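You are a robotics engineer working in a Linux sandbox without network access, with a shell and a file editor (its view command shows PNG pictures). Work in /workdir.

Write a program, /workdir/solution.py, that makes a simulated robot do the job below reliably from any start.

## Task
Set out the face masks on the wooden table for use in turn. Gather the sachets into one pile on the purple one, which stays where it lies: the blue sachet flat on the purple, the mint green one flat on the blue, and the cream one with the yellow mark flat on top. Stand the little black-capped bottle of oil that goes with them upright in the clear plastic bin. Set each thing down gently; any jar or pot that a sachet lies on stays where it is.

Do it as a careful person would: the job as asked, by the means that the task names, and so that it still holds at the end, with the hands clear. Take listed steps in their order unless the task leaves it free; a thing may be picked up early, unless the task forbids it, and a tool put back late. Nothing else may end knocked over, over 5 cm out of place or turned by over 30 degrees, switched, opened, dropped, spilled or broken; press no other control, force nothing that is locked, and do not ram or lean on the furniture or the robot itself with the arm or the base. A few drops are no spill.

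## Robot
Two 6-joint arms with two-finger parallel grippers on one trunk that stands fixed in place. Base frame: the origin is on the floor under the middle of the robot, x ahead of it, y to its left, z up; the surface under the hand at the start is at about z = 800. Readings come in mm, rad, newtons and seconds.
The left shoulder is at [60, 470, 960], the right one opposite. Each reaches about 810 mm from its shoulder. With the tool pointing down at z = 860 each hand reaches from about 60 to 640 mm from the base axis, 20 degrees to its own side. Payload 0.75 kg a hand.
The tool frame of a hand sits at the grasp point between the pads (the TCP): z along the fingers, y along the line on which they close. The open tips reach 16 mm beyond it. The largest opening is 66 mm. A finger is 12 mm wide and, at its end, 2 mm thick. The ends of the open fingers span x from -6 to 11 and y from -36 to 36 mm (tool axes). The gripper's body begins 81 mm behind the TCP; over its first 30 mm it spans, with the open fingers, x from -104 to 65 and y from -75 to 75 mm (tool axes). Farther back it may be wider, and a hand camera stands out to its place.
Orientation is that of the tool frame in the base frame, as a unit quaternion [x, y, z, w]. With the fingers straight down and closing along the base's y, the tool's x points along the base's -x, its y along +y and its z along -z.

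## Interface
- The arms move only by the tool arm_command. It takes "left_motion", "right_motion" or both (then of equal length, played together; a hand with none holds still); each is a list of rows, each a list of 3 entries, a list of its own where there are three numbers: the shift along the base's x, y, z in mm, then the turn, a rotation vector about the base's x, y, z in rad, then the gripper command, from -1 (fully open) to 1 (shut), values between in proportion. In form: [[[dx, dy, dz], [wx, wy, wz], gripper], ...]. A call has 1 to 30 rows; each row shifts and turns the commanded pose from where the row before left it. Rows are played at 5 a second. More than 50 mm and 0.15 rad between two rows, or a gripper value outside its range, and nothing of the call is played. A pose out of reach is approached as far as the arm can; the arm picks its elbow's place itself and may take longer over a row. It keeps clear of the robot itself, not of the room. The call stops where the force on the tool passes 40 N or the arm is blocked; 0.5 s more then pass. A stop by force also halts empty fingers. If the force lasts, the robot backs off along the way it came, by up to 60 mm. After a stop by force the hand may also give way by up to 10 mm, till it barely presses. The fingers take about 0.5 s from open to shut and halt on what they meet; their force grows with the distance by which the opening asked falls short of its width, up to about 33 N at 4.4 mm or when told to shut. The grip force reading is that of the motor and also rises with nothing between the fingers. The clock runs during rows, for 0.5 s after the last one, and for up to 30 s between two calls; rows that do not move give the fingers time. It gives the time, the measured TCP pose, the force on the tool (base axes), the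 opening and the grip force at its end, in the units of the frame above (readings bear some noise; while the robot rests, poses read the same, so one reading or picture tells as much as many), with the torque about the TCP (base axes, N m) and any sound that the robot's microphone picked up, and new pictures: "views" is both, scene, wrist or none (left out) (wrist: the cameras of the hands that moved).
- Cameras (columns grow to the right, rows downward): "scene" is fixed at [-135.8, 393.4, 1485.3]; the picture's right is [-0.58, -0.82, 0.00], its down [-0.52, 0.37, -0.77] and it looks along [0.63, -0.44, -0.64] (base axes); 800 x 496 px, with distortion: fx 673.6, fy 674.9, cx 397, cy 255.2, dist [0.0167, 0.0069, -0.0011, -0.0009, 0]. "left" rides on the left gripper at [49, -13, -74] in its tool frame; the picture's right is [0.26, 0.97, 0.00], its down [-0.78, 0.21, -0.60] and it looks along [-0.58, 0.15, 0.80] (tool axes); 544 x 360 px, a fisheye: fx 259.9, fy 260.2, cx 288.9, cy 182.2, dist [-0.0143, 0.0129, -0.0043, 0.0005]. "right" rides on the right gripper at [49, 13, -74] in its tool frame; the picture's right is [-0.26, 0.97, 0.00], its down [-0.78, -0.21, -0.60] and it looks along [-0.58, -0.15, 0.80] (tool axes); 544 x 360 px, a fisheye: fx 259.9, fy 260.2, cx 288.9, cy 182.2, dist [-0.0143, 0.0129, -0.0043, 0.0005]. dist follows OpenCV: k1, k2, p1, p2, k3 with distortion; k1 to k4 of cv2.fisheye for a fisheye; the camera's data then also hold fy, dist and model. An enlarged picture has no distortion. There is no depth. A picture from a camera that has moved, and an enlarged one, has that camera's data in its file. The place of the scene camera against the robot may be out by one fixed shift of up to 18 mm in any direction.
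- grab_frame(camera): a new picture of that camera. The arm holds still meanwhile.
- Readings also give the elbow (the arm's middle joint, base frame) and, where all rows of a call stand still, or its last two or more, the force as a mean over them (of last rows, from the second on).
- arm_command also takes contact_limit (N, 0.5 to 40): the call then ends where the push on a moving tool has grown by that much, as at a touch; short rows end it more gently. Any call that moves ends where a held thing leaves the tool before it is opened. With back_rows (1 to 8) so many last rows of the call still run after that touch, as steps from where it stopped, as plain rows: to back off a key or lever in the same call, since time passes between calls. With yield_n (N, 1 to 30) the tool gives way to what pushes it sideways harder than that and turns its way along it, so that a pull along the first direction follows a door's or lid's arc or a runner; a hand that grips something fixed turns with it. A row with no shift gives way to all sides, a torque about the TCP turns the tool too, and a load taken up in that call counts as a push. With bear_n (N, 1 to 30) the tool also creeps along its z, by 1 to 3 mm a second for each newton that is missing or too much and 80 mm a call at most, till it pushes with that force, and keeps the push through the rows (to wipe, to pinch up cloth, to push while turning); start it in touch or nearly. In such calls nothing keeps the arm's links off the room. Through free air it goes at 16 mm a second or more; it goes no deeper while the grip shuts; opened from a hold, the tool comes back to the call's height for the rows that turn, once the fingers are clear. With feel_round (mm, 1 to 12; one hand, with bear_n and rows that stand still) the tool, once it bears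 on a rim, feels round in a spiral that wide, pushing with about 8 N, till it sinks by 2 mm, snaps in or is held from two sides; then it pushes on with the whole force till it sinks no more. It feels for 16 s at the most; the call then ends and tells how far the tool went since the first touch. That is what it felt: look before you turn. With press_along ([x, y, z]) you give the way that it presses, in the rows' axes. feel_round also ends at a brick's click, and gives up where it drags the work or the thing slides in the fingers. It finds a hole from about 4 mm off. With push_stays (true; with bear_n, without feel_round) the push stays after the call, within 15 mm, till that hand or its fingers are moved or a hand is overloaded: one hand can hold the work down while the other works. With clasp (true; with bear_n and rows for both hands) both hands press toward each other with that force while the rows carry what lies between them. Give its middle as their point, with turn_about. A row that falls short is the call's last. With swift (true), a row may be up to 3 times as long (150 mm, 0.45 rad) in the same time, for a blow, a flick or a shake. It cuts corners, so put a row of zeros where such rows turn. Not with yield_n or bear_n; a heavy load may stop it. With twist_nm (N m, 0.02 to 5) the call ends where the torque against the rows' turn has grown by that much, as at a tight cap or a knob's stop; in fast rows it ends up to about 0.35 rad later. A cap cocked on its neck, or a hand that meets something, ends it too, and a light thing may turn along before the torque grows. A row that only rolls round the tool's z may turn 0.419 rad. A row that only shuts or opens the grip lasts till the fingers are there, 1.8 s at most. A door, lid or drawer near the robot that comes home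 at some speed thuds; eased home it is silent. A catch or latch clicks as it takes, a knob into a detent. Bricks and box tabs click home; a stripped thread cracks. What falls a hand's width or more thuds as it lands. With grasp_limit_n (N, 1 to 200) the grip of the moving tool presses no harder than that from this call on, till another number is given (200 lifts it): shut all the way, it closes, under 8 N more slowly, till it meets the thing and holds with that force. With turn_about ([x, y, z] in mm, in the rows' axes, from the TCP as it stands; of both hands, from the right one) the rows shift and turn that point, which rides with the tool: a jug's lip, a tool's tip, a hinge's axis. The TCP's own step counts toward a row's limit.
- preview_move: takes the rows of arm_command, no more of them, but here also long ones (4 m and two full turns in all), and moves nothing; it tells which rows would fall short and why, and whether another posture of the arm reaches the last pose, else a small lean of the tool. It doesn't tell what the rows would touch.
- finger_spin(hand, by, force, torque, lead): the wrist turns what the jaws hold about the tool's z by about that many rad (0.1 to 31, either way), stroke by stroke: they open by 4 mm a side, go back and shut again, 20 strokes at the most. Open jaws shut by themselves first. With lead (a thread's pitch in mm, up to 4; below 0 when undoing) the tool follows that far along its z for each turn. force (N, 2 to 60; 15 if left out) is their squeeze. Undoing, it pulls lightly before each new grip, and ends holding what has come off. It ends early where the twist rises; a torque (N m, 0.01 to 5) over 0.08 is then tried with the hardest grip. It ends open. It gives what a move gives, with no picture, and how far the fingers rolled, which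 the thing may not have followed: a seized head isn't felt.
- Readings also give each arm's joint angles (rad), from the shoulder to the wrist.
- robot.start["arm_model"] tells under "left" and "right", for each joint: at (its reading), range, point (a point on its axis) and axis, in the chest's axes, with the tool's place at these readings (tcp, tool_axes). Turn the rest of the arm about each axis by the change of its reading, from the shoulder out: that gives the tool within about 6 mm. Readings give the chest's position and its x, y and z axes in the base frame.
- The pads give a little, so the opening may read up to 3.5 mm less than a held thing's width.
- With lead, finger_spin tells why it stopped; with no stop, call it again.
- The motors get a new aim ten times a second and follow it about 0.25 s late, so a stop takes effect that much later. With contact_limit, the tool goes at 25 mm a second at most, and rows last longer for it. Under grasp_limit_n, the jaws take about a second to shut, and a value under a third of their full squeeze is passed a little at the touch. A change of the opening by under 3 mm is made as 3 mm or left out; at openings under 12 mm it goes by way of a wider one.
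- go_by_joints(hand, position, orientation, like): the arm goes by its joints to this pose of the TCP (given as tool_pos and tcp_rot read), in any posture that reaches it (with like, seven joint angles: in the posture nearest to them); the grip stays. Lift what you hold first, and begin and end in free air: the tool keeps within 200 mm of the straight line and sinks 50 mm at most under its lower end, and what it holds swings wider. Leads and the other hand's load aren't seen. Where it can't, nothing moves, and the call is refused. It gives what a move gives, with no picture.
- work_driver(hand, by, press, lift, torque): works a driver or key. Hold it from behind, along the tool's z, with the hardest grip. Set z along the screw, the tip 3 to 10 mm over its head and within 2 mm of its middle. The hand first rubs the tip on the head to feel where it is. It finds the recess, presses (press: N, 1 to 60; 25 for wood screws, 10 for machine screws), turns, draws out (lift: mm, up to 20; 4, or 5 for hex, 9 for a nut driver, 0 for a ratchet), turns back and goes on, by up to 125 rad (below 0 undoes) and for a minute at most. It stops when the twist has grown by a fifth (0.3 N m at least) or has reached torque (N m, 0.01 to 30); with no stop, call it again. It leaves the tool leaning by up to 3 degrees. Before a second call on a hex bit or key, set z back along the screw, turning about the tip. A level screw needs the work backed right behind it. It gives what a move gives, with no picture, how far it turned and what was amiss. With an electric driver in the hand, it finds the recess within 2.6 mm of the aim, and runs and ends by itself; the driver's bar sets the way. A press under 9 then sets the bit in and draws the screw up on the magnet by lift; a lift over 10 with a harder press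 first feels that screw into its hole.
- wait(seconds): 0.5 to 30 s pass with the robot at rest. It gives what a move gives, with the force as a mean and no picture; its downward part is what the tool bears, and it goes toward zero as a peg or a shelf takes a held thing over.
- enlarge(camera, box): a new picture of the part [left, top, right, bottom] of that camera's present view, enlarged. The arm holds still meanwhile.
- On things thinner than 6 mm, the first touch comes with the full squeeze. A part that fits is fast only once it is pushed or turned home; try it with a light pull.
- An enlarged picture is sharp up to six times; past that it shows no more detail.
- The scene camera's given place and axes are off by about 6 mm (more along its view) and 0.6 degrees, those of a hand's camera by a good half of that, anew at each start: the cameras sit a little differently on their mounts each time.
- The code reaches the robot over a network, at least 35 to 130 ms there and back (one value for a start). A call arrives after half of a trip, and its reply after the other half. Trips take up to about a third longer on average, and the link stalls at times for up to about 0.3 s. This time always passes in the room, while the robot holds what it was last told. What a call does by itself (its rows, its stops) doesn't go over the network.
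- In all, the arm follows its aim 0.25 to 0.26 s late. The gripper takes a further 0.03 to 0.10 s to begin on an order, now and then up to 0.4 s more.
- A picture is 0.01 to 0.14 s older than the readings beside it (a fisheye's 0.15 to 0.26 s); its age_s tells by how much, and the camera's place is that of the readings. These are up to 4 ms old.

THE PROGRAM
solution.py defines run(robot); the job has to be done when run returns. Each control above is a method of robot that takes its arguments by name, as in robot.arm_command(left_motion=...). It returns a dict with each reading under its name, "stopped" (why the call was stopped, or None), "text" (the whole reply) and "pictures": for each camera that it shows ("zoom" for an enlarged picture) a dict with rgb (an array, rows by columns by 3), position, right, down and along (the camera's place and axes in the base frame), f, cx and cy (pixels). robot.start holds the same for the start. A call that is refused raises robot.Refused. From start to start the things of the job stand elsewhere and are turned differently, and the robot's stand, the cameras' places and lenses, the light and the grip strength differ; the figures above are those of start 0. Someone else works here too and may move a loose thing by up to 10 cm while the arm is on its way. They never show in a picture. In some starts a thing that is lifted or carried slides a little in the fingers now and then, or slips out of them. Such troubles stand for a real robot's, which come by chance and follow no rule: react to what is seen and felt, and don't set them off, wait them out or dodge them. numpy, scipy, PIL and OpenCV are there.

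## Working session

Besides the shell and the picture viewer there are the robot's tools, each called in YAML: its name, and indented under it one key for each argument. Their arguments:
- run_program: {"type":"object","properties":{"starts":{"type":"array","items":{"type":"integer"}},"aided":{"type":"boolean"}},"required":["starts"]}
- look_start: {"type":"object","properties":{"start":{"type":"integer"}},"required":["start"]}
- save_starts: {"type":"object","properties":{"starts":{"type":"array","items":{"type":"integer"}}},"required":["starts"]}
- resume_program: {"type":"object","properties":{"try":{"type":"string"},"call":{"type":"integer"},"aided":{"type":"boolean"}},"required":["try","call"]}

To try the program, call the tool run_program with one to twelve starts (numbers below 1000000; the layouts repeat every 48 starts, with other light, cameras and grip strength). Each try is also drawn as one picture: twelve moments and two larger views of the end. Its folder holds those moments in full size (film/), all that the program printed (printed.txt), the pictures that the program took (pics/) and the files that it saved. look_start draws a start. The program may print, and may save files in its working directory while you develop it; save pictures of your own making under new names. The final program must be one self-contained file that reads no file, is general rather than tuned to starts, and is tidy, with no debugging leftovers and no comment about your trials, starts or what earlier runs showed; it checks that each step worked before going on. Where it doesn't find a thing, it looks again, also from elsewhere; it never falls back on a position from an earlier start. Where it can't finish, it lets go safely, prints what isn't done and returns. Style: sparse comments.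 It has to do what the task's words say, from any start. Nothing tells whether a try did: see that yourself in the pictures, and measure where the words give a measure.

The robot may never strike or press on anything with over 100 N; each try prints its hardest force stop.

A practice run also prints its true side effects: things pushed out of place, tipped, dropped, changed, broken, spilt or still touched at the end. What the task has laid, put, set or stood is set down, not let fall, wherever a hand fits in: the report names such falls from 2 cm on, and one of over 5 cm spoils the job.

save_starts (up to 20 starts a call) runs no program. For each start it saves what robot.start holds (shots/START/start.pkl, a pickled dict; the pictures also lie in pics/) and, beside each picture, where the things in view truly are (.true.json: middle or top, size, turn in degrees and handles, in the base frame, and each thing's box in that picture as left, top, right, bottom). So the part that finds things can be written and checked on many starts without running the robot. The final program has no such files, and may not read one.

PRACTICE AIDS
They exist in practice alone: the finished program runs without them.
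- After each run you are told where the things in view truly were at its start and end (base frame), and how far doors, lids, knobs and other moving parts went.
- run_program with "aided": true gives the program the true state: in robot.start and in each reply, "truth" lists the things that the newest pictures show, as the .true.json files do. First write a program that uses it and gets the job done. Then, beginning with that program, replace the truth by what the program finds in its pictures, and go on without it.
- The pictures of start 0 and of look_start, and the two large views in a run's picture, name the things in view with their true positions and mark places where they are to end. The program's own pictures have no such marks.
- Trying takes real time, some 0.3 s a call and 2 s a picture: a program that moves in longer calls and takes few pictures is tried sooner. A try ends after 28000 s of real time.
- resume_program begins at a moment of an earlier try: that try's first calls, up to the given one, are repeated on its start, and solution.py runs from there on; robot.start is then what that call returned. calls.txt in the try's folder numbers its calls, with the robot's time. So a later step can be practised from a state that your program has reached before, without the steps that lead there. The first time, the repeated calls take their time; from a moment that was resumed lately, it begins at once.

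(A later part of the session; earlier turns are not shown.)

```bash
cd /workdir; cat src/d_plan.py
```

```text
# ---------------------------------------------------------------- planning

Solid = namedtuple('Solid', 'place half radius hollow', defaults=(False,))
PLATFORM = Solid(np.array([-120., 0., 783., 0.]), np.array([300., 620., 50.]), 0.)
BITE, SLIP = 22., 3.


def box_skin(*spans, pitch=13.):
    axes = [np.linspace(a, b, int(abs(b - a) / pitch) + 2) for a, b in spans]
    grid = np.stack(np.meshgrid(*axes, indexing='ij'), -1)
    inner = np.zeros(grid.shape[:3], bool)
    inner[1:-1, 1:-1, 1:-1] = True
    return grid[~inner]


def body_skin(side):
    wrist = [[42 * np.cos(a), 42 * np.sin(a), z] for a in np.arange(16) * np.pi / 8 for z in range(-240, -140, 16)]
    return np.concatenate([box_skin((-23, 19), (-75, 75), (-99, -74)),
                           box_skin((-113, -42), (-22, 22), (-137, -90)),
                           box_skin((-42, 10), (-26, 26), (-137, -99)),
                           box_skin((19, 63), -OUTWARD[side] * np.array([4, 29]), (-98, -74)), wrist])


def finger_skin():
    tip = np.array([[x, y, TIP] for x in (-6, 0, 6) for y in (0, 2)])
    root = np.array([[x, y, -48] for x in (-28, 0, 26) for y in (6, 26)])
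    return np.concatenate([*np.linspace(tip, root, 7), root - 13 * UP, root - 26 * UP])


BODY = {side: body_skin(side) for side in SHOULDER}
FINGER = finger_skin()


def cylinder(centre, radius, height):
    return Solid(np.array([centre[0], centre[1], TABLE + height / 2, 0.]), np.array([radius, radius, height / 2]), radius)


def stand_under(place):
    return cylinder(place, STAND_RADIUS, place[2] - SACHET[2] - TABLE)


def clearance(points, solids):
    points = points.reshape(-1, 3)
    points = points[points[:, 2] < TABLE + 150]
    least = 50.
    for solid in solids:
        local = np.abs((points - solid.place[:3]) @ about(2, solid.place[3]))
        local = local[(local < solid.half + least).all(1)]
        if len(local):
            sideways = rim_distance(local, solid.half, solid.radius)
            if solid.hollow:
                sideways = np.abs(sideways + 3) - 3
            gaps = np.stack([sideways, local[:, 2] - solid.half[2]], 1)
            least = min(least, (norm(np.maximum(gaps, 0)) + np.minimum(gaps.max(1), 0)).min())
    return least


def squeeze(margin, least, ample):
    """The cost of a margin: nothing when ample, 10 at the least, endless below that."""
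    return np.inf if margin < least else 10 * (max(ample - margin, 0) / (ample - least)) ** 2


def room_cost(side, joints, openings, solids, ample=22):
    elbow, wrist, axes = links(side, joints)
    tcp = wrist + HAND * axes[..., 2]
    finger = FINGER + np.multiply.outer(openings / 2, [0, 1, 0])[:, None]
    fingers = np.concatenate([finger, finger * [1, -1, 1]], 1) @ np.swapaxes(axes, 1, 2) + tcp[:, None]
    body = BODY[side] @ np.swapaxes(axes, 1, 2) + tcp[:, None]
    forearm = np.linspace(wrist, elbow, 8) - 40 * UP
    cost = squeeze(body[..., 2].min() - TABLE, 6, 16)
    if np.isfinite(cost):
        cost += squeeze(min(clearance(part, solids) for part in (body, fingers, forearm)), 4, ample)
    return cost


def way_cost(hold, way, solids):
    way = refine(way, 20, .15)
    joints, span = inverse(hold.side, *poses(hold, way))
    if len(way) > 1 and np.abs(np.diff(joints, axis=0)).max() > 1.1:
        return np.inf
    cost = (squeeze(600 - span.max(), 0, 25) + squeeze(joints[:, 4].min(), .2, .45)
            + squeeze(min((joints - LOW).min(), (HIGH - joints).min()), .08, .25))
    return cost + room_cost(hold.side, joints, way[:, 5], solids) if np.isfinite(cost) else cost


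def cheapest(options, count=1):
    """The best of (prior cost, function giving further cost and result), working out as few as possible."""
    found = []
    for prior, work_out in sorted(options, key=lambda option: option[0]):
        if len(found) >= count and prior >= found[count - 1][0]:
            break
        cost, result = work_out()
        if np.isfinite(cost):
            found = sorted(found + [(prior + cost, result)], key=lambda item: item[0])
    return found[:count]


def bearing(side, point):
    return np.arctan2(point[1] - SHOULDER[side][1], point[0] - SHOULDER[side][0])


def within_reach(hold, point, span=575.):
    """The waypoint, drawn level towards the shoulder if the arm would be stretched there."""
    tcp, axes = poses(hold, point)
    wrist = tcp - HAND * axes[:, 2] - SHOULDER[hold.side]
    excess = norm(wrist[:2]) - np.sqrt(max(span ** 2 - wrist[2] ** 2, 0))
    return shifted(point, -max(excess, 0) * level(np.arctan2(wrist[1], wrist[0])))


def carry(hold, start, end, solids):
    """The cheaper way round from one raised waypoint to another: its cost and the whole turns added to the heading."""
    near = start[3] + wrap(end[3] - start[3])
    ways = []
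    for heading in (near, near - 2 * np.pi * np.sign(near - start[3])):
        way = refine([start, np.r_[end[:3], heading, end[4:]]], 60, .4)
        way = np.array([start] + [within_reach(hold, point) for point in way[1:]])
        ways.append((way_cost(hold, way, solids) + .5 * abs(heading - start[3]), way))
    return min(ways, key=lambda item: item[0])


Grasp = namedtuple('Grasp', 'hold angle pitch hang')
Lay = namedtuple('Lay', 'turn pitch hang slide')
SHEET = np.stack(np.meshgrid(np.linspace(-79, 79, 14), np.linspace(-57.5, 57.5, 11), 0.), -1).reshape(-1, 3)


def spans(angle):
    """On a line through a sachet's middle, how far the rim and the pinch lie behind, and the foremost point ahead."""
    shares = np.abs(level(angle)[:2]) + 1e-9
    rim = min(*SACHET[:2] / shares, 95)
    return rim, max(rim - BITE, STAND_RADIUS + 2.5), (SACHET[:2] - 4) @ shares + 4


def carry_height(grasp):
    return TABLE + 125 + sum(spans(grasp.angle)[1:])


def grasp_way(grasp, place):
    """Waypoints that put one finger under a sachet's rim, raise the rim, close on it and lift till the sachet hangs."""
    heading, (rim, back, front) = place[3] + grasp.angle, spans(grasp.angle)
    ahead = level(heading)
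    across = ahead * np.sin(grasp.pitch) + UP * np.cos(grasp.pitch)
    pinch = place[:3] - ahead * back

    def lower_tip(forward, rise, opening):
        return waypoint(pinch + ahead * forward + UP * rise + across * opening / 2, heading, grasp.pitch, opening)

    inside = lower_tip(0, -8 - (rim - back) * np.tan(grasp.pitch - 5 * DEG) - .15 * (rim - SACHET[1]), 46)
    hanging = waypoint(pinch + UP * (back + front + 36) + ahead * 20, heading, grasp.hang, 0)
    return np.array([within_reach(grasp.hold, shifted(inside, UP * 130 - ahead * 55)),
                     shifted(inside, UP * 60 - ahead * 38), shifted(inside, -ahead * (rim - back + 12)), inside,
                     lower_tip(-1.5, 2, 26), lower_tip(1, .22 * (back + STAND_RADIUS), 14),
                     waypoint(pinch + UP * .7 * (back + STAND_RADIUS) + ahead * 14, heading, grasp.pitch + 16 * DEG, 0),
                     within_reach(grasp.hold, hanging), within_reach(grasp.hold, shifted(hanging, UP * max(carry_height(grasp) - hanging[2], 0)))])


def droop(pitch):
    return np.interp(pitch / DEG, (30, 40, 70, 85), (56, 63, 86, 90)) * DEG


def lay_way(grasp, lay, pile):
    """Waypoints that land the hanging sachet's far edge on the pile and swing it down flat, and its slope at each."""
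    heading, (_, back, front) = pile[3] + lay.turn, spans(grasp.angle)
    ahead, steepest = level(heading), droop(lay.hang)
    far, free = pile[:3] + ahead * front + UP * 7, back + front + SLIP

    def at(slope, short, length=free):
        pitch = np.interp(slope, (30 * DEG, steepest), (lay.pitch, lay.hang))
        return waypoint(far - ahead * (short + length * np.cos(slope)) + UP * length * np.sin(slope), heading, pitch, 0)

    slopes = np.r_[np.linspace(steepest, 30 * DEG, 4), np.linspace(30 * DEG, np.arcsin(25 / free), 4)[1:]]
    shorts = lay.slide * np.array([1, 1, 1, 1, .3, 0, 0]) + np.array([1, 1, 1, 1, 2, 3, 4]) * lay.pitch * 1.5
    near = within_reach(grasp.hold, at(steepest, shorts[0], free + 55), 590)
    high = within_reach(grasp.hold, shifted(near, UP * (carry_height(grasp) - near[2])))
    return np.array([high, near, *map(at, slopes, shorts)]), np.r_[steepest, steepest, slopes]


def release_way(hold, last):
    ahead, pitch = level(last[3]), last[4]
    opened = np.r_[last[:3] + 7 * (ahead * np.sin(pitch) + UP * np.cos(pitch)), last[3:5], 14]
    drawn = shifted(opened, -ahead * (5 + 20 * np.cos(pitch)))
    return np.array([last, opened, drawn, shifted(drawn, UP * 70 - ahead * 15), within_reach(hold, shifted(drawn, UP * 150 - ahead * 20))])


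def sheet_points(grasp, way, slopes):
    grid = SHEET @ about(2, grasp.angle) + [spans(grasp.angle)[1], 0, 0]
    rows = refine(np.c_[way[:, :4], slopes], 15, .15)
    return grid @ np.swapaxes(about(2, rows[:, 3]) @ about(1, rows[:, 4]), 1, 2) + rows[:, None, :3]


def lay_options(grasp, pile, solids):
    def work_out(lay):
        way, slopes = lay_way(grasp, lay, pile)
        cost = way_cost(grasp.hold, way[2:3], solids)
        if np.isfinite(cost):
            cost = way_cost(grasp.hold, way[-1:], solids)
        if np.isfinite(cost):
            cost = way_cost(grasp.hold, np.r_[way, release_way(grasp.hold, way[-1])[1:]], solids)
        if np.isfinite(cost):
            cost += squeeze(clearance(sheet_points(grasp, way, slopes), solids), -6, 16)
        return cost, lay

    options = []
    pitches = (38, 70, 0), (38, 40, 2), (47, 70, .5), (47, 48, 2), (57, 75, 2), (57, 57, 3), (67, 80, 5), (78, 85, 10)
    for step, (pitch, hang, strain), slide in product(range(36), pitches, (0, 20, 45)):
        lay = Lay(step * 10 * DEG, pitch * DEG, hang * DEG, slide)
        askew = abs(wrap(lay.turn - grasp.angle, np.pi)) / DEG
        options.append((.2 * min(askew, 50) + strain + slide / 3, lambda lay=lay: work_out(lay)))
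    return options


def plan_lay(grasp, pile, solids):
    found = cheapest(lay_options(grasp, pile, solids))
    if not found:
        raise Trouble('there is no way to lay the sachet on the pile')
    return found[0][1]


def plan_sachet(place, pile, around_place, around_pile):
    def grasps(hold, angle):
        def work_out(grasp):
            return way_cost(hold, grasp_way(grasp, place), around_place), grasp

        return [(abs(pitch - 20) / 4 + (70 - hang) / 12,
                 lambda grasp=Grasp(hold, angle + half * np.pi, pitch * DEG, hang * DEG): work_out(grasp))
                for half, pitch, hang in product((0, 1), (16, 20, 24, 29), (70, 55, 42))]

    def work_out(hold, angle):
        best = np.inf, None
        takes = cheapest(grasps(hold, angle), 4)
        lays = cheapest(lay_options(takes[0][1], pile, around_pile), 3) if takes else []
        for (take_cost, grasp), (lay_cost, lay) in product(takes, lays):
            if take_cost + lay_cost < best[0]:
                cost = carry(hold, grasp_way(grasp, place)[-1], lay_way(grasp, lay, pile)[0][0], around_pile)[0]
                best = min(best, (take_cost + lay_cost + cost, (grasp, lay)), key=lambda item: item[0])
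        return best

    angles = {90: 0, 78: 2, 102: 2, 66: 4, 114: 4, 0: 4, 14: 6, 166: 6, 36: 7, 144: 7}
    options = [(prior + (camera < 0), lambda hold=Hold(side, -camera * OUTWARD[side] * np.pi / 2), angle=angle * DEG:
                work_out(hold, angle)) for side, camera, (angle, prior) in product(SHOULDER, (1, -1), angles.items())]
    found = cheapest(options)
    if not found:
        raise Trouble('there is no way to take the sachet to the pile')
    return found[0][1]


Push = namedtuple('Push', 'hold heading pitch index')
TIP_SKIN = np.array([[x * (6 + .34 * back), y * (2 + .38 * back), -back] for back in range(30) for x in (1, -1) for y in (1, -1)])


def stroke(index, place, goal, beneath):
    """A point of the top sachet's edge, its normal, the way to push it short of the sachets beneath, and the outcome."""
    point, normal = placed(place, EDGE[index]), about(2, place[3]) @ EDGE_NORMAL[index]
    wanted, along, lever = np.r_[(goal - place)[:2], 0], np.cross(UP, normal), point - place[:3]
    depth = np.clip(-wanted @ normal, 0, 45)
    shift = np.clip(wanted @ along, -.6 * depth, .6 * depth) * along - depth * normal
    spin = np.cross(lever, shift) / 52 ** 2
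    motion, shares = shift + np.cross(spin, lever), np.linspace(0, 1, 21)
    track = np.r_[point + np.outer((30, 15), normal), point + np.outer(shares, motion)][:, None] + np.outer((-6, 6), along)
    free = np.min([rim_distance((track - other[:3]) @ about(2, other[3]), SACHET, 8) for other in beneath], (0, 2)) > 1.5
    share = shares[max(np.cumprod(free).sum() - 3, 0)]
    return point, normal, share * motion, place + share * np.r_[shift, spin[2]]


def lead(push, normal, height):
    """How far the shut fingers stand out against a normal, up to a height above their tips."""
    skin = TIP_SKIN @ poses(push.hold, waypoint(np.zeros(3), push.heading, push.pitch, 0))[1].T
    return (-skin @ normal)[skin[:, 2] < height].max(initial=0)


def push_way(push, place, goal, beneath):
    """Waypoints that nudge the top sachet with the shut fingertips, and where that leaves it."""
    point, normal, motion, outcome = stroke(push.index, place, goal, beneath)
    tip = waypoint([*point[:2], TABLE + 3.5 + 6 * np.cos(push.pitch)], push.heading, push.pitch, 0)
    touch = lead(push, normal, max(place[2] + 1.5 - tip[2], 1))
    start, end = shifted(tip, (touch + 9) * normal), shifted(tip, (touch - 2) * normal + motion)
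    return np.array([within_reach(push.hold, shifted(start, 160 * UP)), shifted(start, 45 * UP), start, end, shifted(end, 8 * normal),
                     shifted(end, 10 * normal + 40 * UP), within_reach(push.hold, shifted(start, 160 * UP))]), outcome


def plan_push(place, goal, beneath, solids):
    def work_out(push):
        return way_cost(push.hold, push_way(push, place, goal, beneath)[0], solids) / 2, push

    options = []
    for index in range(0, len(EDGE), 2):
        point, normal, _, outcome = stroke(index, place, goal, beneath)
        miss = norm((outcome - goal)[:2])
        if miss < norm((place - goal)[:2]) - 5:
            for side, pitch, aside in product(SHOULDER, (85, 72, 60, 50), (0, 35, -35, 70, -70)):
                push = Push(Hold(side, 0), bearing(side, point) + aside * DEG, pitch * DEG, index)
                overhang = (lead(push, normal, 18) - lead(push, normal, 3)) / 15
                prior = miss + 25 * abs(outcome[3] - place[3]) + (85 - pitch) / 12 + abs(aside) / 40 + 10 * overhang
                if overhang < .62:
                    options.append((prior, lambda push=push: work_out(push)))
    found = cheapest(options)
    return found[0][1] if found else None


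Reach = namedtuple('Reach', 'hold heading pitch offset')
ON_THE_SPOT = np.zeros((1, 3))
IN_THE_BIN = np.array([[x, y, 0.] for x in (0, -25, 25, -50, 50) for y in (0, -25, 25)])


def bottle_way(reach, place, slanted=False):
    """Waypoints down, or along the fingers, to where they are round a bottle standing at an offset from a place."""
    along = level(reach.heading) * np.cos(reach.pitch) - UP * np.sin(reach.pitch)
    height = 28 + 12 * np.cos(reach.pitch)
    grip = waypoint(placed(place, reach.offset) + height * UP + TIP * along, reach.heading, reach.pitch, 58)
    near, far = (-85 * along, 30 * UP - 140 * along) if slanted else (90 * UP, 160 * UP)
    return np.array([within_reach(reach.hold, shifted(grip, far)), shifted(grip, near), grip])


def reach_options(hold, pitch, place, offsets, solids, slanted):
    def work_out(reach):
        return way_cost(hold, np.r_[bottle_way(reach, place, slanted), bottle_way(reach, place)[1::-1]], solids), reach

    ahead = bearing(hold.side, place)
    return [(abs(aside) / 25 + norm(offset) / 8, lambda reach=Reach(hold, ahead + aside * DEG, pitch, offset): work_out(reach))
            for aside, offset in product(range(-90, 91, 15), offsets)]


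def plan_put(take, goal, offsets, solids):
    found = cheapest(reach_options(take.hold, take.pitch, goal, offsets, solids, False))
    if not found:
        raise Trouble('there is no way to set the bottle down')
    return found[0][1]


def plan_bottle(foot, goal, offsets, solids):
    """The cost of taking the bottle to a goal, and how to reach for it."""
    def work_out(hold, pitch):
        takes = cheapest(reach_options(hold, pitch, foot, ON_THE_SPOT, solids, True))
        puts = cheapest(reach_options(hold, pitch, goal, offsets, solids, False)) if takes else []
        if not puts:
            return np.inf, None
        (take_cost, take), (put_cost, put) = takes[0], puts[0]
        cost = carry(hold, bottle_way(take, foot)[0], bottle_way(put, goal)[0], solids)[0]
        return take_cost + put_cost + cost, take

    found = cheapest([((85 - pitch) / 8 + roll, lambda hold=Hold(side, roll), pitch=pitch * DEG: work_out(hold, pitch))
                      for side, roll, pitch in product(SHOULDER, (0, np.pi), (85, 72, 60, 50, 40))])
    return found[0] if found else (np.inf, None)


def plan_relay(foot, goal, spots, solids):
    """The cost, the first hand's reach and a free spot at which it can leave the bottle for the other hand."""
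    def work_out(spot):
        cost, reach = plan_bottle(foot, spot, ON_THE_SPOT, solids)
        if np.isfinite(cost):
            cost += plan_bottle(spot, goal, IN_THE_BIN, solids)[0]
        return cost, (reach, spot)

    room = np.array([clearance(spot + [[0, 0, 5], [0, 0, 45]], solids) for spot in spots])
    spots, room = spots[room > 38], room[room > 38]
    stretch = np.maximum(*(norm(spots - shoulder) for shoulder in SHOULDER.values()))
    ranked = spots[np.argsort(stretch - 4 * room)[:40:4]]
    found = cheapest([(5 * rank, lambda spot=np.r_[spot, 0]: work_out(spot)) for rank, spot in enumerate(ranked)])
    return (found[0][0], *found[0][1]) if found else (np.inf, None, None)


def viewpoints(side, target, distance):
    """The cost, side and joint angles of postures in which a hand's camera has the target in clear view."""
    hold, found = Hold(side, 0), []
    for pitch, aside, farther in product((88, 76, 64, 52), (0, 35, -35), (0, 50, 100)):
        point = waypoint(np.zeros(3), bearing(side, target) + aside * DEG, pitch * DEG, 66)
        axes = poses(hold, point)[1]
        sight = axes @ [-.22, 0, .975]
        point[:3] = target - sight * (distance + farther) - axes @ [49, -13 * OUTWARD[side], -74 - TIP]
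        if point[2] > TABLE + 150:
            cost = way_cost(hold, point[None], ()) + (88 - pitch) / 6 + abs(aside) / 12 + farther / 20
            found.append((cost, side, inverse(side, *poses(hold, point))[0]))
    return [view for view in found if np.isfinite(view[0])]
```

```bash
cd /workdir; cat src/e_job.py
```

```text
# ---------------------------------------------------------------- the job

OVERVIEW = ((400, 220), (570, 170), (420, -10), (380, -150), (510, -170))
WIDER = ((300, 80), (640, 20), (330, 340), (560, 350), (330, -280), (720, 200), (450, 480), (470, -320))
TRIES = 4
NEAT, PILED = 16., 45.


class Job:
    def __init__(self, robot):
        self.world, self.shots, self.hints, self.stands, self.piled = World(), [], {}, {}, ['purple']
        self.arms = {side: Arm(robot, side) for side in SHOULDER}
        self.out, self.load, self.bin_checked = set(SHOULDER), None, False
        self.failures = Trouble, robot.Refused

    def solids(self, without=None):
        world = self.world
        solids = [PLATFORM] + [stand for name, stand in self.stands.items() if name != without]
        for name, place in world.sachets.items():
            if name != without and (name not in self.piled or without == 'bottle'):
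                solids += [Solid(place, SACHET, 8.), stand_under(place)]
        if 'bottle' in world.known and without != 'bottle':
            solids.append(cylinder(world['bottle'], BOTTLE_RADIUS, BOTTLE_HEIGHT))
        if 'bin' in world.known:
            solids.append(Solid(world['bin'], BIN, 16., without == 'bottle'))
        return solids

    def park(self, side):
        rest = waypoint([290, 540 * OUTWARD[side], 1090], 15 * DEG * OUTWARD[side], 80 * DEG, 66)
        self.arms[side].swing(inverse(side, *poses(Hold(side, 0), rest))[0], 66, self.solids())
        self.out.discard(side)

    def use(self, side):
        for other in self.out - {side}:
            self.park(other)
        self.out.add(side)
        return self.arms[side]

    def begin(self, hold, point):
        """Brings an empty hand to the raised first point of a way."""
        arm = self.use(hold.side)
        arm.swing(arm.solve(hold, point[None])[0], point[5], self.solids())
        return arm

    def convey(self, point):
        """Brings the laden hand to a raised point."""
        hold = self.load.hold
        arm = self.arms[hold.side]
        arm.slack[:] = 0
        if not arm.anchored:
            arm.anchor()
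        arm.go(hold, carry(hold, arm.point(hold), np.r_[point[:5], 0], self.solids())[1], 20)
        if self.bottle_lost():
            raise Trouble('the bottle has left the fingers')
        return arm

    def bottle_lost(self):
        return isinstance(self.load, Reach) and self.arms[self.load.hold.side].read('width') < 8

    # ---- looking

    def identify(self, shot, name):
        """Looks for a sachet all over a picture."""
        low = name in self.piled
        heights = TABLE + SACHET[2] + np.array([2 * SACHET[2] * self.piled.index(name)] if low else STAND_HEIGHTS)
        doubt, slack = [30, 30, .5 if low else 20, .4], shot.slack
        for score, place in search_sachet(shot, name, heights, self.world.sachets):
            if score < .25:
                return
            self.hints[name] = max(self.hints.get(name, (0,)), (score, *place[:3]))
            trial = self.world.copy()
            trial.put(name, place, doubt)
            fitting = trial.update(shot, list(trial.sachets))[name]
            sure = score > .45 and abs(trial[name][2] - place[2]) < 10 and shot.bounds(name, trial.sachets, fitting, not low)
            shot.slack = slack
            shot.calibrate(self.world[shot.side])
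            if sure:
                self.world.put(name, trial[name], doubt)
                return

    def forget(self, name):
        self.hints[name] = (.3, *self.world[name][:3])
        self.world.known.discard(name)

    def look(self, arm, watch=None, seek=(), doubtful=False):
        """Takes a picture into the estimate. A watched sachet may have shifted, and is forgotten if it is gone."""
        shot = arm.shoot()
        shot.calibrate(self.world[arm.side])
        if isinstance(self.load, Grasp):
            point = arm.point(self.load.hold)
            blank(shot.clear, shot.pixels(sheet_points(self.load, point[None], droop(point[4:5]))), 12)
        self.world.aim(shot)
        for name in seek:
            if name not in self.world.known:
                self.identify(shot, name)
        worlds = [self.world]
        if watch in self.world.known:
            worlds.append(self.world.copy())
            worlds[1].put(watch, self.world[watch], [15, 15, 3, .2])
        fits, first = [], shot.slack
        for world in worlds:
            shot.slack = first
            shot.calibrate(world[arm.side])
            fits.append((len(world.update(shot, list(world.sachets)).get(watch, ())), shot.slack))
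        moved = fits[-1][0] > 1.15 * fits[0][0] + 6
        self.world, (count, shot.slack) = worlds[moved], fits[moved]
        shot.calibrate(self.world[arm.side])
        arm.offsets, arm.slack = self.world[arm.side][:6], shot.slack[:3].copy()
        self.shots.append(shot)
        if watch in self.world.known and not doubtful and shot.denies(watch, self.world.sachets):
            self.forget(watch)
        shown = shot.shows(placed(self.world[watch], EDGE), self.world.sachets, watch).sum() if watch in self.world.known else np.inf
        return count > max(12, .4 * shown)

    def view(self, target, distance=340., choice=0, **options):
        """Looks at a point with the handiest camera, or with the laden hand's from somewhere above."""
        if self.load:
            hold = self.load.hold
            here = self.arms[hold.side].point(hold)
            spot = target[:2] + (60 * level(2.4 * choice) - 40 * level(here[3]))[:2]
            return self.look(self.convey(within_reach(hold, np.r_[spot, here[2:]])), **options)
        views = [(cost + 3 * (side not in self.out), side, joints)
                 for side in SHOULDER for cost, side, joints in viewpoints(side, np.array(target, float), distance)]
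        if not views:
            return False
        _, side, joints = sorted(views, key=lambda view: view[0])[choice % len(views)]
        arm = self.use(side)
        arm.swing(joints - arm.offsets, 66, self.solids())
        return self.look(arm, **options)

    def recent(self, count):
        for shot in self.shots[-count:]:
            shot.calibrate(self.world[shot.side])
        return self.shots[-count:]

    def find_sachet(self, name):
        spots = iter(OVERVIEW + WIDER)
        for attempt in range(18):
            if name in self.world.known:
                return
            hint = self.hints.pop(name, None)
            if hint and attempt % 4 < 3:
                self.view(hint[1:], 380, 3 * (attempt % 4) + attempt // 4, seek=[name])
            else:
                self.view([*next(spots, OVERVIEW[0]), TABLE + 30], 400, seek=[name])
        if name not in self.world.known:
            raise Trouble(f'the {name} sachet is not to be seen')

    def check_sachet(self, name):
        if name in self.world.known and not self.view(self.world[name][:3], 300, watch=name):
            self.forget(name)
        self.find_sachet(name)

    def find_bottle(self):
        """Looks round where the bottle last stood, then farther, till two views agree."""
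        last, found = self.world['bottle'], [self.world['bottle']]
        for attempt in range(12):
            spot = found[-1][:2] + 70 * (attempt > 1) * level(2.4 * attempt)[:2]
            self.view([*spot, TABLE + 70], 300, attempt)
            score, place = search_bottle(self.recent(1), self.world.sachets, around(last, 130 if attempt < 6 else 400))
            if score > .62:
                if min(norm(place - other) for other in found) < 10:
                    self.world.put_beside('bottle', place)
                    return
                found.append(place)
        raise Trouble('the bottle is not to be seen standing')

    def find_bin(self):
        """Looks at the bin from three places at a time till it shows twice in the same place."""
        for attempt in range(4):
            for step, offset in enumerate(([0, 0, 0], [45, 45, 0], [0, -60, 0])):
                self.view(self.world['bin'][:3] + offset, 300, 2 * attempt + step)
            last, place = self.world['bin'], search_bin(self.recent(3), self.world.sachets, around(self.world['bin'], 140))[1]
            self.world.put_beside('bin', place)
            if norm((place - last)[:2]) < 14 and abs(wrap(place[3] - last[3], np.pi)) < 8 * DEG:
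                return
        raise Trouble('the bin is not to be made out')

    def survey(self):
        self.use('left')
        for spot in OVERVIEW:
            self.view([*spot, TABLE + 30], 400, seek=ORDER)
        for name in ORDER:
            with suppress(Trouble):
                self.find_sachet(name)
        shots = self.recent(len(self.shots))
        self.world.put_beside('bottle', search_bottle(shots, self.world.sachets)[1])
        self.world.put_beside('bin', search_bin(shots, self.world.sachets)[1])

    # ---- the sachets

    def pile(self, count):
        """Where the lowest `count` sachets take the next: between the middles of the first and the last."""
        first, last = self.world[self.piled[0]], self.world[self.piled[count - 1]]
        return np.r_[(first[:2] + last[:2]) / 2, TABLE + SACHET[2] * (2 * count - 1), first[3]]

    def pick(self, name, grasp):
        def way():
            return grasp_way(grasp, self.world[name])

        arm, hold = self.begin(grasp.hold, way()[0]), grasp.hold
        for step in range(3):
            if not self.look(arm, watch=name, doubtful=step == 2) and step < 2:
                self.forget(name)
                raise Trouble(f'the {name} sachet is not where it was')
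            arm.go(hold, way()[step:step + 2], 12 if step < 2 else 8, exact=step > 0)
        lift = way()[5:]
        self.stands.setdefault(name, stand_under(self.world[name]))
        self.forget(name)
        arm.go(hold, way()[3:6], 4)
        arm.grip(0)
        if arm.read('width') < .05:
            raise Trouble(f'the fingers missed the {name} sachet')
        self.load, lift[0, 5] = grasp, 0
        arm.go(hold, lift)

    def lay(self, name, lay):
        def way():
            return lay_way(grasp, lay, self.pile(len(self.piled)))[0]

        grasp, beneath = self.load, self.piled[-1]
        arm, hold = self.convey(way()[0]), grasp.hold
        for step in range(2):
            self.look(arm, watch=beneath, doubtful=beneath != 'purple')
            if beneath not in self.world.known:
                raise Trouble('the pile is not where it was')
            arm.go(hold, way()[1:] if step else way()[:2], 8 if step else 12, exact=step > 0)
        away, pile = release_way(hold, way()[-1]), self.pile(len(self.piled))
        self.load = None
        self.piled.append(name)
        self.world.put(name, pile + [0, 0, 2 * SACHET[2], lay.turn - grasp.angle], [12, 12, 1, .15])
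        arm.go(hold, away[:2], 6)
        arm.go(hold, away[1:3], 5)
        arm.go(hold, away[2:], 15)

    def square(self, name):
        """Nudges the top sachet by its overhanging edge till it lies neatly."""
        def situation():
            return self.world[name], self.pile(len(self.piled) - 1), [self.world[other] for other in self.piled[:-1]]

        for pushes in range(5):
            self.check_sachet(name)
            place, goal, beneath = situation()
            miss = norm((place - goal)[:2])
            push = plan_push(place, goal, beneath, self.solids()) if miss > NEAT and pushes < (2 if miss < 24 else 4) else None
            if push is None:
                break
            arm = self.begin(push.hold, push_way(push, *situation())[0][0])
            for step in range(2):
                self.look(arm, watch=name, doubtful=True)
                way = push_way(push, *situation())[0]
                arm.go(push.hold, way[1:4] if step else way[:2], 3 if step else 10, exact=not step)
            self.world.put(name, push_way(push, *situation())[1], [8, 8, 1, .1])
            for other in self.piled[:-1]:
                self.world.loosen(other, [3, 3, 0, .03])
            arm.go(push.hold, way[3:], 8)
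        if miss > PILED:
            raise Trouble(f'the {name} sachet lies {miss:.0f} mm off the pile')

    def stack(self, name):
        if name not in self.piled:
            self.find_sachet(self.piled[-1])
            pile = self.pile(len(self.piled))
            if self.load:
                lay = plan_lay(self.load, pile, self.solids())
            else:
                self.find_sachet(name)
                place, solids = self.world[name], self.solids(name)
                grasp, lay = plan_sachet(place, pile, solids, solids + [stand_under(place)])
                self.pick(name, grasp)
            self.lay(name, lay)
        self.square(name)

    # ---- the bottle

    def bin_floor(self):
        return self.world['bin'] + [0, 0, BIN_FLOOR - BIN[2], 0]

    def take_bottle(self, reach):
        arm, hold = self.begin(reach.hold, bottle_way(reach, self.world['bottle'], True)[0]), reach.hold
        for step in range(2):
            self.look(arm)
            score, place = search_bottle(self.recent(1), self.world.sachets, around(self.world['bottle'], 20))
            if score < .6:
                raise Trouble('the bottle is not where it was')
            self.world.put_beside('bottle', place)
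            arm.go(hold, bottle_way(reach, place, True)[step:step + 2], 8, exact=True)
        arm.grip(2 * BOTTLE_RADIUS + 6)
        arm.grip(0)
        arm.pause()
        if not 2 * BOTTLE_RADIUS - 4.5 < arm.read('width') < 2 * BOTTLE_RADIUS + 3:
            arm.grip(58, 6)
            raise Trouble('the fingers are not well round the bottle')
        self.load = reach
        arm.go(hold, closed(bottle_way(reach, place)[::-1]), 10)

    def put_bottle(self, goal, offsets):
        """Sets the bottle down by touch, as it may have slid in the fingers."""
        hold, reach = self.load.hold, plan_put(self.load, goal, offsets, self.solids('bottle'))
        way = closed(bottle_way(reach, goal))
        arm = self.convey(way[0])
        self.look(arm)
        if offsets is IN_THE_BIN and not self.bin_checked:
            self.bin_checked = True
            if norm((search_bin(self.recent(1), self.world.sachets, around(goal, 140))[1] - goal)[:2]) > 16:
                self.find_bin()
                return self.put_bottle(self.bin_floor(), offsets)
        arm.go(hold, way[:2], 8)
        if arm.lower(hold, way[2]) > 58 or self.bottle_lost():
            raise Trouble('the bottle found no footing')
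        self.world.put_beside('bottle', np.r_[placed(goal, reach.offset)[:2], TABLE, 0])
        self.load = None
        arm.release()

    def stand_bottle(self):
        self.bin_checked = False
        self.find_bin()
        if self.load:
            self.put_bottle(self.bin_floor(), IN_THE_BIN)
        for _ in range(3):
            self.find_bottle()
            foot, goal, solids = self.world['bottle'], self.bin_floor(), self.solids('bottle')
            if rim_distance((foot - goal)[:3] @ about(2, goal[3]), BIN, 16) < -BOTTLE_RADIUS:
                return
            cost, reach = plan_bottle(foot, goal, IN_THE_BIN, solids)
            ways = [(cost, reach, goal, IN_THE_BIN)]
            if cost > 22:
                spots = bare_table(self.recent(len(self.shots)), self.world.sachets)
                ways.append((*plan_relay(foot, goal, spots, solids), ON_THE_SPOT))
            _, reach, goal, offsets = min(ways, key=lambda way: way[0])
            if reach is None:
                raise Trouble('there is no way to take the bottle to the bin')
            self.take_bottle(reach)
            self.put_bottle(goal, offsets)
        raise Trouble('the bottle has not come to stand in the bin')

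    # ---- setbacks

    def back_off(self):
        if self.bottle_lost():
            self.load = None
        for side in self.out:
            arm = self.arms[side]
            tcp, axes = arm.true_pose()
            height = carry_height(self.load) if isinstance(self.load, Grasp) else TABLE + 190
            if tcp[2] < height - 20:
                with suppress(*self.failures):
                    if not self.load:
                        arm.grip(max(arm.opening, 14))
                        arm.shift(-70 * axes[:, 2], 6)
                    arm.shift((height + 15 - arm.true_pose()[0][2]) * UP, 10)

    def let_go(self):
        """Sets down what is held: the bottle where it stood, a sachet over the pile."""
        hold = self.load.hold
        arm, home = self.arms[hold.side], self.world['purple' if isinstance(self.load, Grasp) else 'bottle']
        with suppress(*self.failures):
            self.convey(within_reach(hold, np.r_[home[:2], arm.point(hold)[2:]]))
        with suppress(*self.failures):
            here = arm.point(hold)
            arm.lower(hold, shifted(here, (TABLE + 15 - here[2]) * UP))
        self.load = None
        with suppress(*self.failures):
            arm.release()

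    def attempt(self, step, *arguments):
        """Tries a step a few times, and tells whether it was done."""
        for _ in range(TRIES):
            try:
                step(*arguments)
                return True
            except self.failures as trouble:
                print('Setback:', trouble)
                self.back_off()
        if self.load:
            self.let_go()
        return False

    def do(self):
        """Returns what is left undone."""
        undone, ready = [], self.attempt(self.survey)
        for name in ORDER[1:]:
            if undone or not (ready and self.attempt(self.stack, name)):
                undone.append(f'the {name} sachet is not on the pile')
        if not (ready and self.attempt(self.stand_bottle)):
            undone.append('the bottle does not stand in the bin')
        for side in list(self.out):
            self.attempt(self.park, side)
        return undone


def run(robot):
    undone = Job(robot).do()
    print('Not done: ' + '; '.join(undone) if undone else 'Done: the sachets are piled and the bottle stands in the bin.')
```

```bash
cd /workdir; cat src/c_vision.py src/c_world.py src/c_x_search.py
```

```text
# ---------------------------------------------------------------- seeing

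# Colours as log(R/G), log(B/G), counted from the table's wood.
HUES = {'purple': (.04, .50), 'blue': (-.222, .52), 'mint': (-.255, .32), 'cream': (-.12, .20)}
GREY = np.array([-.10, .32])


def project(camera, points):
    x, y, z = np.moveaxis((points - camera['position']) @ np.c_[camera['right'], camera['down'], camera['along']], -1, 0)
    radius = np.hypot(x, y) + 1e-9
    angle = np.arctan2(radius, z)
    scale = angle * np.polyval([*camera['dist'][3::-1], 1], angle ** 2) / radius
    return np.stack([camera['f'] * x * scale + camera['cx'], camera['fy'] * y * scale + camera['cy']], -1)


def sample(image, pixels):
    count = pixels.size // 2
    rows = np.zeros((count // 1000 + 1, 1000, 2), np.float32)
    rows.reshape(-1, 2)[:count] = np.clip(pixels.reshape(-1, 2), -9, 9999)
    values = cv2.remap(image, rows, None, cv2.INTER_LINEAR).reshape(-1, *image.shape[2:])
    return values[:count].reshape(pixels.shape[:-1] + image.shape[2:])


def blank(image, pixels, margin):
    hull = cv2.convexHull(np.clip(pixels, -3000, 3000).reshape(-1, 2).astype(np.int32))
    cv2.fillConvexPoly(image, hull, 0)
    cv2.polylines(image, [hull], True, 0, 2 * margin)


def outline(half, corner, spacing):
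    """Points on the straight sides of a rounded rectangle, and their outward normals."""
    points, normals = [], []
    for axis, sign in product((0, 1), (1, -1)):
        normal, along = sign * np.eye(3)[1 - axis], np.eye(3)[axis]
        for t in np.linspace(-1, 1, int(2 * (half[axis] - corner) / spacing) + 1):
            points.append(normal * half + along * t * (half[axis] - corner))
            normals.append(normal)
    return np.array(points), np.array(normals)


EDGE, EDGE_NORMAL = outline(SACHET, 11, 5.7)
SIDE = np.unique(EDGE_NORMAL, axis=0, return_inverse=True)[1].ravel()
FACE = np.stack(np.meshgrid(np.linspace(-72, 72, 13), np.linspace(-50, 50, 9), 0.), -1).reshape(-1, 3)


def by_side(values):
    return np.bincount(SIDE, values) / np.bincount(SIDE)


class Shot:
    """A picture from a hand, and where its camera truly was."""

    def __init__(self, camera, arm):
        self.camera, self.side, self.joints, self.members = camera, arm.side, arm.joints, {}
        self.read_tcp, self.read_axes = arm.read_pose()
        self.model_tcp, self.model_axes = forward(self.side, self.joints)
        self.tcp, self.tilt, self.slack = self.read_tcp, np.eye(3), np.zeros(6)
        self.rgb = cv2.GaussianBlur(camera['rgb'].astype(np.float32), (0, 0), .7) + 1
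        hue = np.log(self.rgb[..., ::2] / self.rgb[..., 1:2])
        smooth = cv2.blur(hue, (5, 5))
        wood = (smooth[..., 0] - smooth[..., 1] > .25) & (smooth[..., 0] < .22) & (self.rgb[..., 1] > 25)
        if wood.mean() < .005:
            raise Trouble('a picture shows no table')
        self.hue = hue - np.median(smooth[wood], 0)
        self.light = self.rgb[..., 1] / np.median(self.rgb[..., 1][wood])
        row, column = np.indices(wood.shape)
        self.clear = (np.hypot(column - camera['cx'], row - camera['cy']) < 1.05 * camera['f']).astype(np.float32)
        finger = FINGER * [1.1, 1, 1] + [0, arm.read('width') / 2, 0]
        for sign in (1, -1):
            blank(self.clear, project(camera, finger * [1, sign, 1] @ self.read_axes.T + self.read_tcp), 5)

    def calibrate(self, calibration):
        """Takes joint offsets, and the shift and turn of the camera on its mount."""
        tcp, axes = forward(self.side, self.joints + calibration[:6])
        self.tcp = self.read_tcp + tcp - self.model_tcp + axes @ calibration[6:9] + self.slack[:3]
        self.tilt = turn(self.slack[3:]) @ axes @ turn(calibration[9:]) @ self.model_axes.T

    def member(self, name):
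        """How well each pixel has that sachet's colour, which its print draws towards grey."""
        if name not in self.members:
            offset, fade = self.hue - HUES[name], GREY - HUES[name]
            share = np.clip(offset @ fade / (fade @ fade), -.5, .35)
            match = np.clip((.11 - norm(offset - share[..., None] * fade)) / .06, 0, 1)
            self.members[name] = (match * np.clip((self.light - .25) / .15, 0, 1)).astype(np.float32)
        return self.members[name]

    def printed(self, name):
        """Where the colour is that sachet's and bears print, as the floor doesn't."""
        member, light = self.member(name), np.log(self.light)
        inner = cv2.erode(cv2.blur(member, (5, 5)) * self.clear, np.ones((7, 7)))
        detail = np.abs(cv2.GaussianBlur(light, (0, 0), 1) - cv2.GaussianBlur(light, (0, 0), 3))
        density = cv2.GaussianBlur(detail * inner, (0, 0), 8) / (cv2.GaussianBlur(inner, (0, 0), 8) + .02)
        return member * np.clip(density / .006 - 1, 0, 1)

    def wood(self):
        return (norm(cv2.blur(self.hue, (3, 3))) < .12).astype(np.float32)

    def black(self):
        """Dark grey, or so dark that the hue is only that of the light."""
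        grey = np.clip((.7 - self.light) / .2, 0, 1) * np.clip((self.hue[..., 1] - .08) / .14, 0, 1)
        return np.maximum(grey, np.clip((.42 - self.light) / .1, 0, 1))

    def lines(self, sachets):
        """Thin dark or grey lines, which is all that shows of clear plastic."""
        kernel = cv2.getStructuringElement(cv2.MORPH_ELLIPSE, (7, 7))
        depth = sum(weight * np.minimum(cv2.morphologyEx(image, cv2.MORPH_BLACKHAT, kernel) / .08, 1)
                    for image, weight in ((np.log(self.light), 1), (-self.hue[..., 1], .7))) * (self.light > .25)
        depth -= cv2.GaussianBlur(depth, (0, 0), 5)
        for place in sachets.values():
            blank(depth, self.pixels(placed(place, EDGE + 4 * EDGE_NORMAL)), 4)
        return depth

    def pixels(self, points):
        return project(self.camera, (points - self.tcp) @ self.tilt + self.read_tcp)

    @property
    def eye(self):
        return self.tilt @ (self.camera['position'] - self.read_tcp) + self.tcp

    def covered(self, points, sachets, name=None):
        """Which points lie behind one of the other sachets."""
        eye, hidden = self.eye, np.zeros(points.shape[:-1], bool)
        for other, place in sachets.items():
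            if other != name:
                share = (place[2] - eye[2]) / (points[..., 2] - eye[2])
                local = (eye + share[..., None] * (points - eye) - place[:3]) @ about(2, place[3])
                hidden |= (share > 0) & (share < 1) & (np.abs(local[..., :2]) < SACHET[:2] + 3).all(-1)
        return hidden

    def shows(self, points, sachets, name=None):
        return (sample(self.clear, self.pixels(points)) > .99) & ~self.covered(points, sachets, name)

    def profiles(self, points, normals, offsets):
        """Pixels on short lines across an outline, with the outline's own pixels and normals in the picture."""
        at = self.pixels(points)
        along = self.pixels(points + np.cross(normals, UP)) - at
        along /= norm(along)[:, None] + 1e-9
        across = along[:, ::-1] * [1, -1]
        across *= np.sign(((self.pixels(points + normals) - at) * across).sum(1))[:, None]
        lines = at[:, None] + offsets[:, None] * across[:, None]
        return lines[:, :, None] + np.array([[-1], [0], [1]]) * along[:, None, None], at, across

    def sachet_edges(self, name, sachets, reach):
        """Which points of the sachet's outline show within `reach` pixels of their place, their pixels and normals."""
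        points, half = placed(sachets[name], EDGE), 6
        offsets = np.arange(-reach - half / 2, reach + half / 2 + .1, .5)
        lines, at, across = self.profiles(points, EDGE_NORMAL @ about(2, sachets[name][3]).T, offsets)
        total = np.pad(sample(self.member(name), lines).mean(2).cumsum(1), ((0, 0), (1, 0)))
        step = (2 * total[:, half:-half] - total[:, :-2 * half] - total[:, 2 * half:]) / half
        start = np.argmax(step - .15 * np.abs(offsets[half:1 - half]) / reach, 1)
        each = np.arange(len(points))
        window = lines[each[:, None], start[:, None] + np.arange(2 * half)]
        colour = sample(self.rgb, window).mean(2)
        inside, outside = colour[:, :2].mean(1), colour[:, -2:].mean(1)
        change = inside - outside
        share = ((colour - outside[:, None]) * change[:, None]).sum(-1) / (norm(change)[:, None] ** 2 + 1e-6)
        found = offsets[start] - .25 + np.clip(share, 0, 1).sum(1) / 2
        behind_robot = (outside[:, 1] < .45 * inside[:, 1]) & (outside[:, 2] > .85 * outside[:, 1])
        good = ((step[each, start] > .45) & (sample(self.clear, window).min((1, 2)) > .99)
                & ~behind_robot & ~self.covered(points, sachets, name))
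        return np.flatnonzero(good), (at + found[:, None] * across)[good], across[good]

    def beyond(self, name, sachets):
        """For each side of a sachet, how much of what lies just outside it shows, and how much has its colour."""
        points = placed(sachets[name], EDGE + 18 * EDGE_NORMAL)
        shown = self.shows(points, sachets, name)
        return by_side(shown), by_side(shown * sample(self.printed(name), self.pixels(points)))

    def bounds(self, name, sachets, fitting, whole):
        """Whether a sachet ends where it is thought to; from a part of it, its height can't be told from its turn."""
        fits, (shown, spill) = by_side(np.isin(np.arange(len(EDGE)), fitting)) > .25, self.beyond(name, sachets)
        return len(fitting) >= 45 and fits.sum() >= 3 and spill.max() < .52 and (not whole or (fits | (shown > .6)).all())

    def denies(self, name, sachets):
        """Whether the picture plainly has the sachet elsewhere."""
        points = placed(sachets[name], FACE)
        colour = sample(self.member(name), self.pixels(points))[self.shows(points, sachets, name)]
        return len(colour) > len(FACE) / 4 and colour.mean() < .35

    def align(self, sachets, span):
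        """The slack that turns the camera, by up to `span`, to where the sachets' colours match best."""
        eye, angles = self.eye, np.linspace(-span, span, 2 * int(span / .012) + 1)
        swings = np.array([a * self.camera['right'] + b * self.camera['down'] for a, b in product(angles, angles)])
        turns, scores = turn(swings), -.03 * norm(swings) / span
        for name, place in sachets.items():
            for pattern, weight in ((FACE, 1), ((EDGE + 8 * EDGE_NORMAL)[::2], -.7)):
                points = placed(place, pattern)
                pixels = self.pixels((points[~self.covered(points, sachets, name)] - eye) @ turns + eye)
                votes = (sample(self.member(name), pixels) - .3) * sample(self.clear, pixels)
                scores += weight * votes.sum(1) / len(pattern)
        best = np.argmax(scores)
        return np.r_[turns[best] @ (self.tcp - eye) + eye - self.tcp, swings[best]]


# ---------------------------------------------------------------- the estimate of the scene

SLOTS = {'left': slice(0, 12), 'right': slice(12, 24),
         **{name: slice(24 + 4 * i, 28 + 4 * i) for i, name in enumerate(ORDER + ('bottle', 'bin'))}}
ARM_DOUBT = [.02, .008, .01, .04, .03, .025] + [2.5] * 3 + [.005] * 3
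SLACK_DOUBT = np.array([1.3] * 3 + [.004] * 3)


class World:
    """One Gaussian estimate of the arms' calibration and the things' places, bettered by each picture."""

    def __init__(self):
        self.mean, self.known = np.zeros(48), set()
        self.spread = np.diag(np.r_[ARM_DOUBT, ARM_DOUBT, np.ones(24)] ** 2)

    def __getitem__(self, name):
        return self.mean[SLOTS[name]].copy()

    def put(self, name, place, doubt):
        slot = SLOTS[name]
        self.spread[slot], self.spread[:, slot] = 0, 0
        self.mean[slot], self.spread[slot, slot] = place, np.diag(np.square(doubt))
        self.known.add(name)

    def put_beside(self, name, place):
        """Notes a thing so that it shares in later corrections to the purple sachet's place."""
        self.put(name, place, [1, 1, 1, .01])
        own, other = np.r_[SLOTS[name]][:2], np.r_[SLOTS['purple']][:2]
        self.spread[own] += self.spread[other]
        self.spread[:, own] += self.spread[:, other]

    def loosen(self, name, doubt):
        self.spread[SLOTS[name], SLOTS[name]] += np.diag(np.square(doubt))

    def copy(self):
        twin = World()
        twin.mean, twin.spread, twin.known = self.mean.copy(), self.spread.copy(), set(self.known)
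        return twin

    def doubt(self, name):
        return np.sqrt(self.spread.diagonal()[SLOTS[name]])

    @property
    def sachets(self):
        return {name: self[name] for name in ORDER if name in self.known}

    def aim(self, shot):
        shot.slack = np.zeros(6)
        shot.calibrate(self[shot.side])
        span = np.clip(3 * self.doubt(shot.side)[3:6].max(), .025, .14)
        shot.slack = shot.align(self.sachets, span)
        shot.calibrate(self[shot.side])

    def update(self, shot, names, reaches=(16, 10, 5, 3)):
        """Fits the estimate to the outlines of the named things; tells for each which outline points fit."""
        if not names:
            return {}
        expected = np.r_[self.mean, np.zeros(6)]
        used = np.concatenate([np.r_[SLOTS[name]] for name in (shot.side, *names)] + [np.arange(48, 54)])
        firmness = np.diag(np.r_[np.zeros(48), SLACK_DOUBT ** -2])
        firmness[:48, :48] = np.linalg.inv(self.spread)

        def misses(trial):
            self.mean, shot.slack = trial[:48], trial[48:]
            shot.calibrate(self[shot.side])
            return [((shot.pixels(placed(self[name], EDGE[found])) - pixels) * normals).sum(1)
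                    for name, (found, pixels, normals) in edges.items()]

        values = np.r_[self.mean, shot.slack]
        for reach in reaches:
            edges = {name: shot.sachet_edges(name, self.sachets, reach) for name in names}
            for _ in range(3):
                miss = np.concatenate(misses(values))
                slope = np.zeros((54, len(miss)))
                slope[used] = [(np.concatenate(misses(values + step)) - miss) / 1e-5 for step in np.eye(54)[used] * 1e-5]
                weighted = slope / (1 + (5 * miss / reach) ** 2)
                curvature = firmness + weighted @ slope.T
                values = values - np.linalg.solve(curvature, weighted @ miss + firmness @ (values - expected))
            left_over = misses(values)
        self.spread = np.linalg.inv(curvature)[:48, :48]
        return {name: edges[name][0][np.abs(miss) < 1.2] for name, miss in zip(names, left_over)}


# ---------------------------------------------------------------- searching the table

CELL = 2.5
PLAN = np.stack(np.meshgrid(np.arange(120, 900, CELL), np.arange(-560, 680, CELL), 0., indexing='ij'), -1)[:, :, 0]


def rim_distance(points, half, radius):
    """How far points lie outside a rounded rectangle."""
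    corner = np.abs(points[..., :2]) - half[:2] + radius
    return norm(np.maximum(corner, 0)) + np.minimum(corner.max(-1), 0) - radius


def from_above(shot, evidence, height, sachets):
    """What a picture holds for each cell of a level plane; nothing where that is hidden."""
    points = PLAN + height * UP
    return sample(evidence * shot.clear, shot.pixels(points)) * ~shot.covered(points, sachets)


def around(place, reach):
    return norm(PLAN[..., :2] - place[:2]) < reach


def best_match(layers, yaws, allowed=True):
    """The score, x, y and yaw at which (map, template as a function of local points) pairs match best."""
    best, reach = (-np.inf,), np.arange(-52, 53) * CELL
    window = np.stack(np.meshgrid(reach, reach, 0., indexing='ij'), -1)[:, :, 0]
    for yaw in yaws:
        scores = sum(cv2.filter2D(values, -1, template(window @ about(2, yaw)).astype(np.float32),
                                  borderType=cv2.BORDER_CONSTANT) for values, template in layers)
        cell = np.unravel_index(np.argmax(np.where(allowed, scores, -np.inf)), scores.shape)
        best = max(best, (scores[cell], *PLAN[cell][:2], yaw))
    return best


def band(half, radius, inner, outer):
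    """A template for the mean between two distances from a shape's rim."""
    def template(points):
        distance = rim_distance(points, half, radius)
        within = (distance > inner) & (distance < outer)
        return within / within.sum()
    return template


def drawn(half, radius):
    def template(points):
        line = np.maximum(1 - np.abs(rim_distance(points, half, radius)) / 3, 0)
        return line / line.sum()
    return template


def search_sachet(shot, name, heights, others):
    """The best score and place for each height, best first."""
    found, inside, outside = [], shot.printed(name) - .3, .3 - shot.member(name)
    for height in heights:
        layers = [(from_above(shot, inside, height, others), band(SACHET, 8, -99, -1)),
                  (from_above(shot, outside, height, others), band(SACHET, 8, 3, 17))]
        score, x, y, yaw = best_match(layers, np.arange(0, 180, 12) * DEG)
        found.append((score, np.array([x, y, height, yaw])))
    return sorted(found, key=lambda item: -item[0])


def search_bottle(shots, sachets, allowed=True, foot=TABLE):
    """Both ends of the black cap are matched, so that a slanted view doesn't shift it."""
    values = np.mean([from_above(shot, shot.black() - .3, foot + BOTTLE_HEIGHT - depth, sachets)
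                      for shot in shots for depth in (1, CAP_HEIGHT - 2)], 0)
    cap = np.full(2, CAP_RADIUS), CAP_RADIUS
    score, x, y, _ = best_match([(values, band(*cap, -99, -1)), (-values, band(*cap, 3, 14))], [0], allowed)
    return score, np.array([x, y, foot, 0])


def search_bin(shots, sachets, allowed=True):
    lines = [(shot, shot.lines(sachets)) for shot in shots]
    layers = [(np.mean([from_above(*pair, TABLE + height, sachets) for pair in lines], 0), drawn(half, 16))
              for height, half in ((2 * BIN[2] - 3, BIN - 1), (BIN_FLOOR, BIN - 10))]
    rough = best_match(layers, np.arange(0, 180, 3) * DEG, allowed)[3]
    score, x, y, yaw = best_match(layers, rough + np.arange(-2, 3) * DEG, allowed)
    return score, np.array([x, y, TABLE + BIN[2], yaw])


def bare_table(shots, sachets):
    """Spots round which the pictures show the table's wood."""
    wood = np.max([from_above(shot, shot.wood(), TABLE, sachets) for shot in shots], 0)
    return PLAN[::6, ::6][cv2.blur(wood, (31, 31))[::6, ::6] > .97] + TABLE * UP
```

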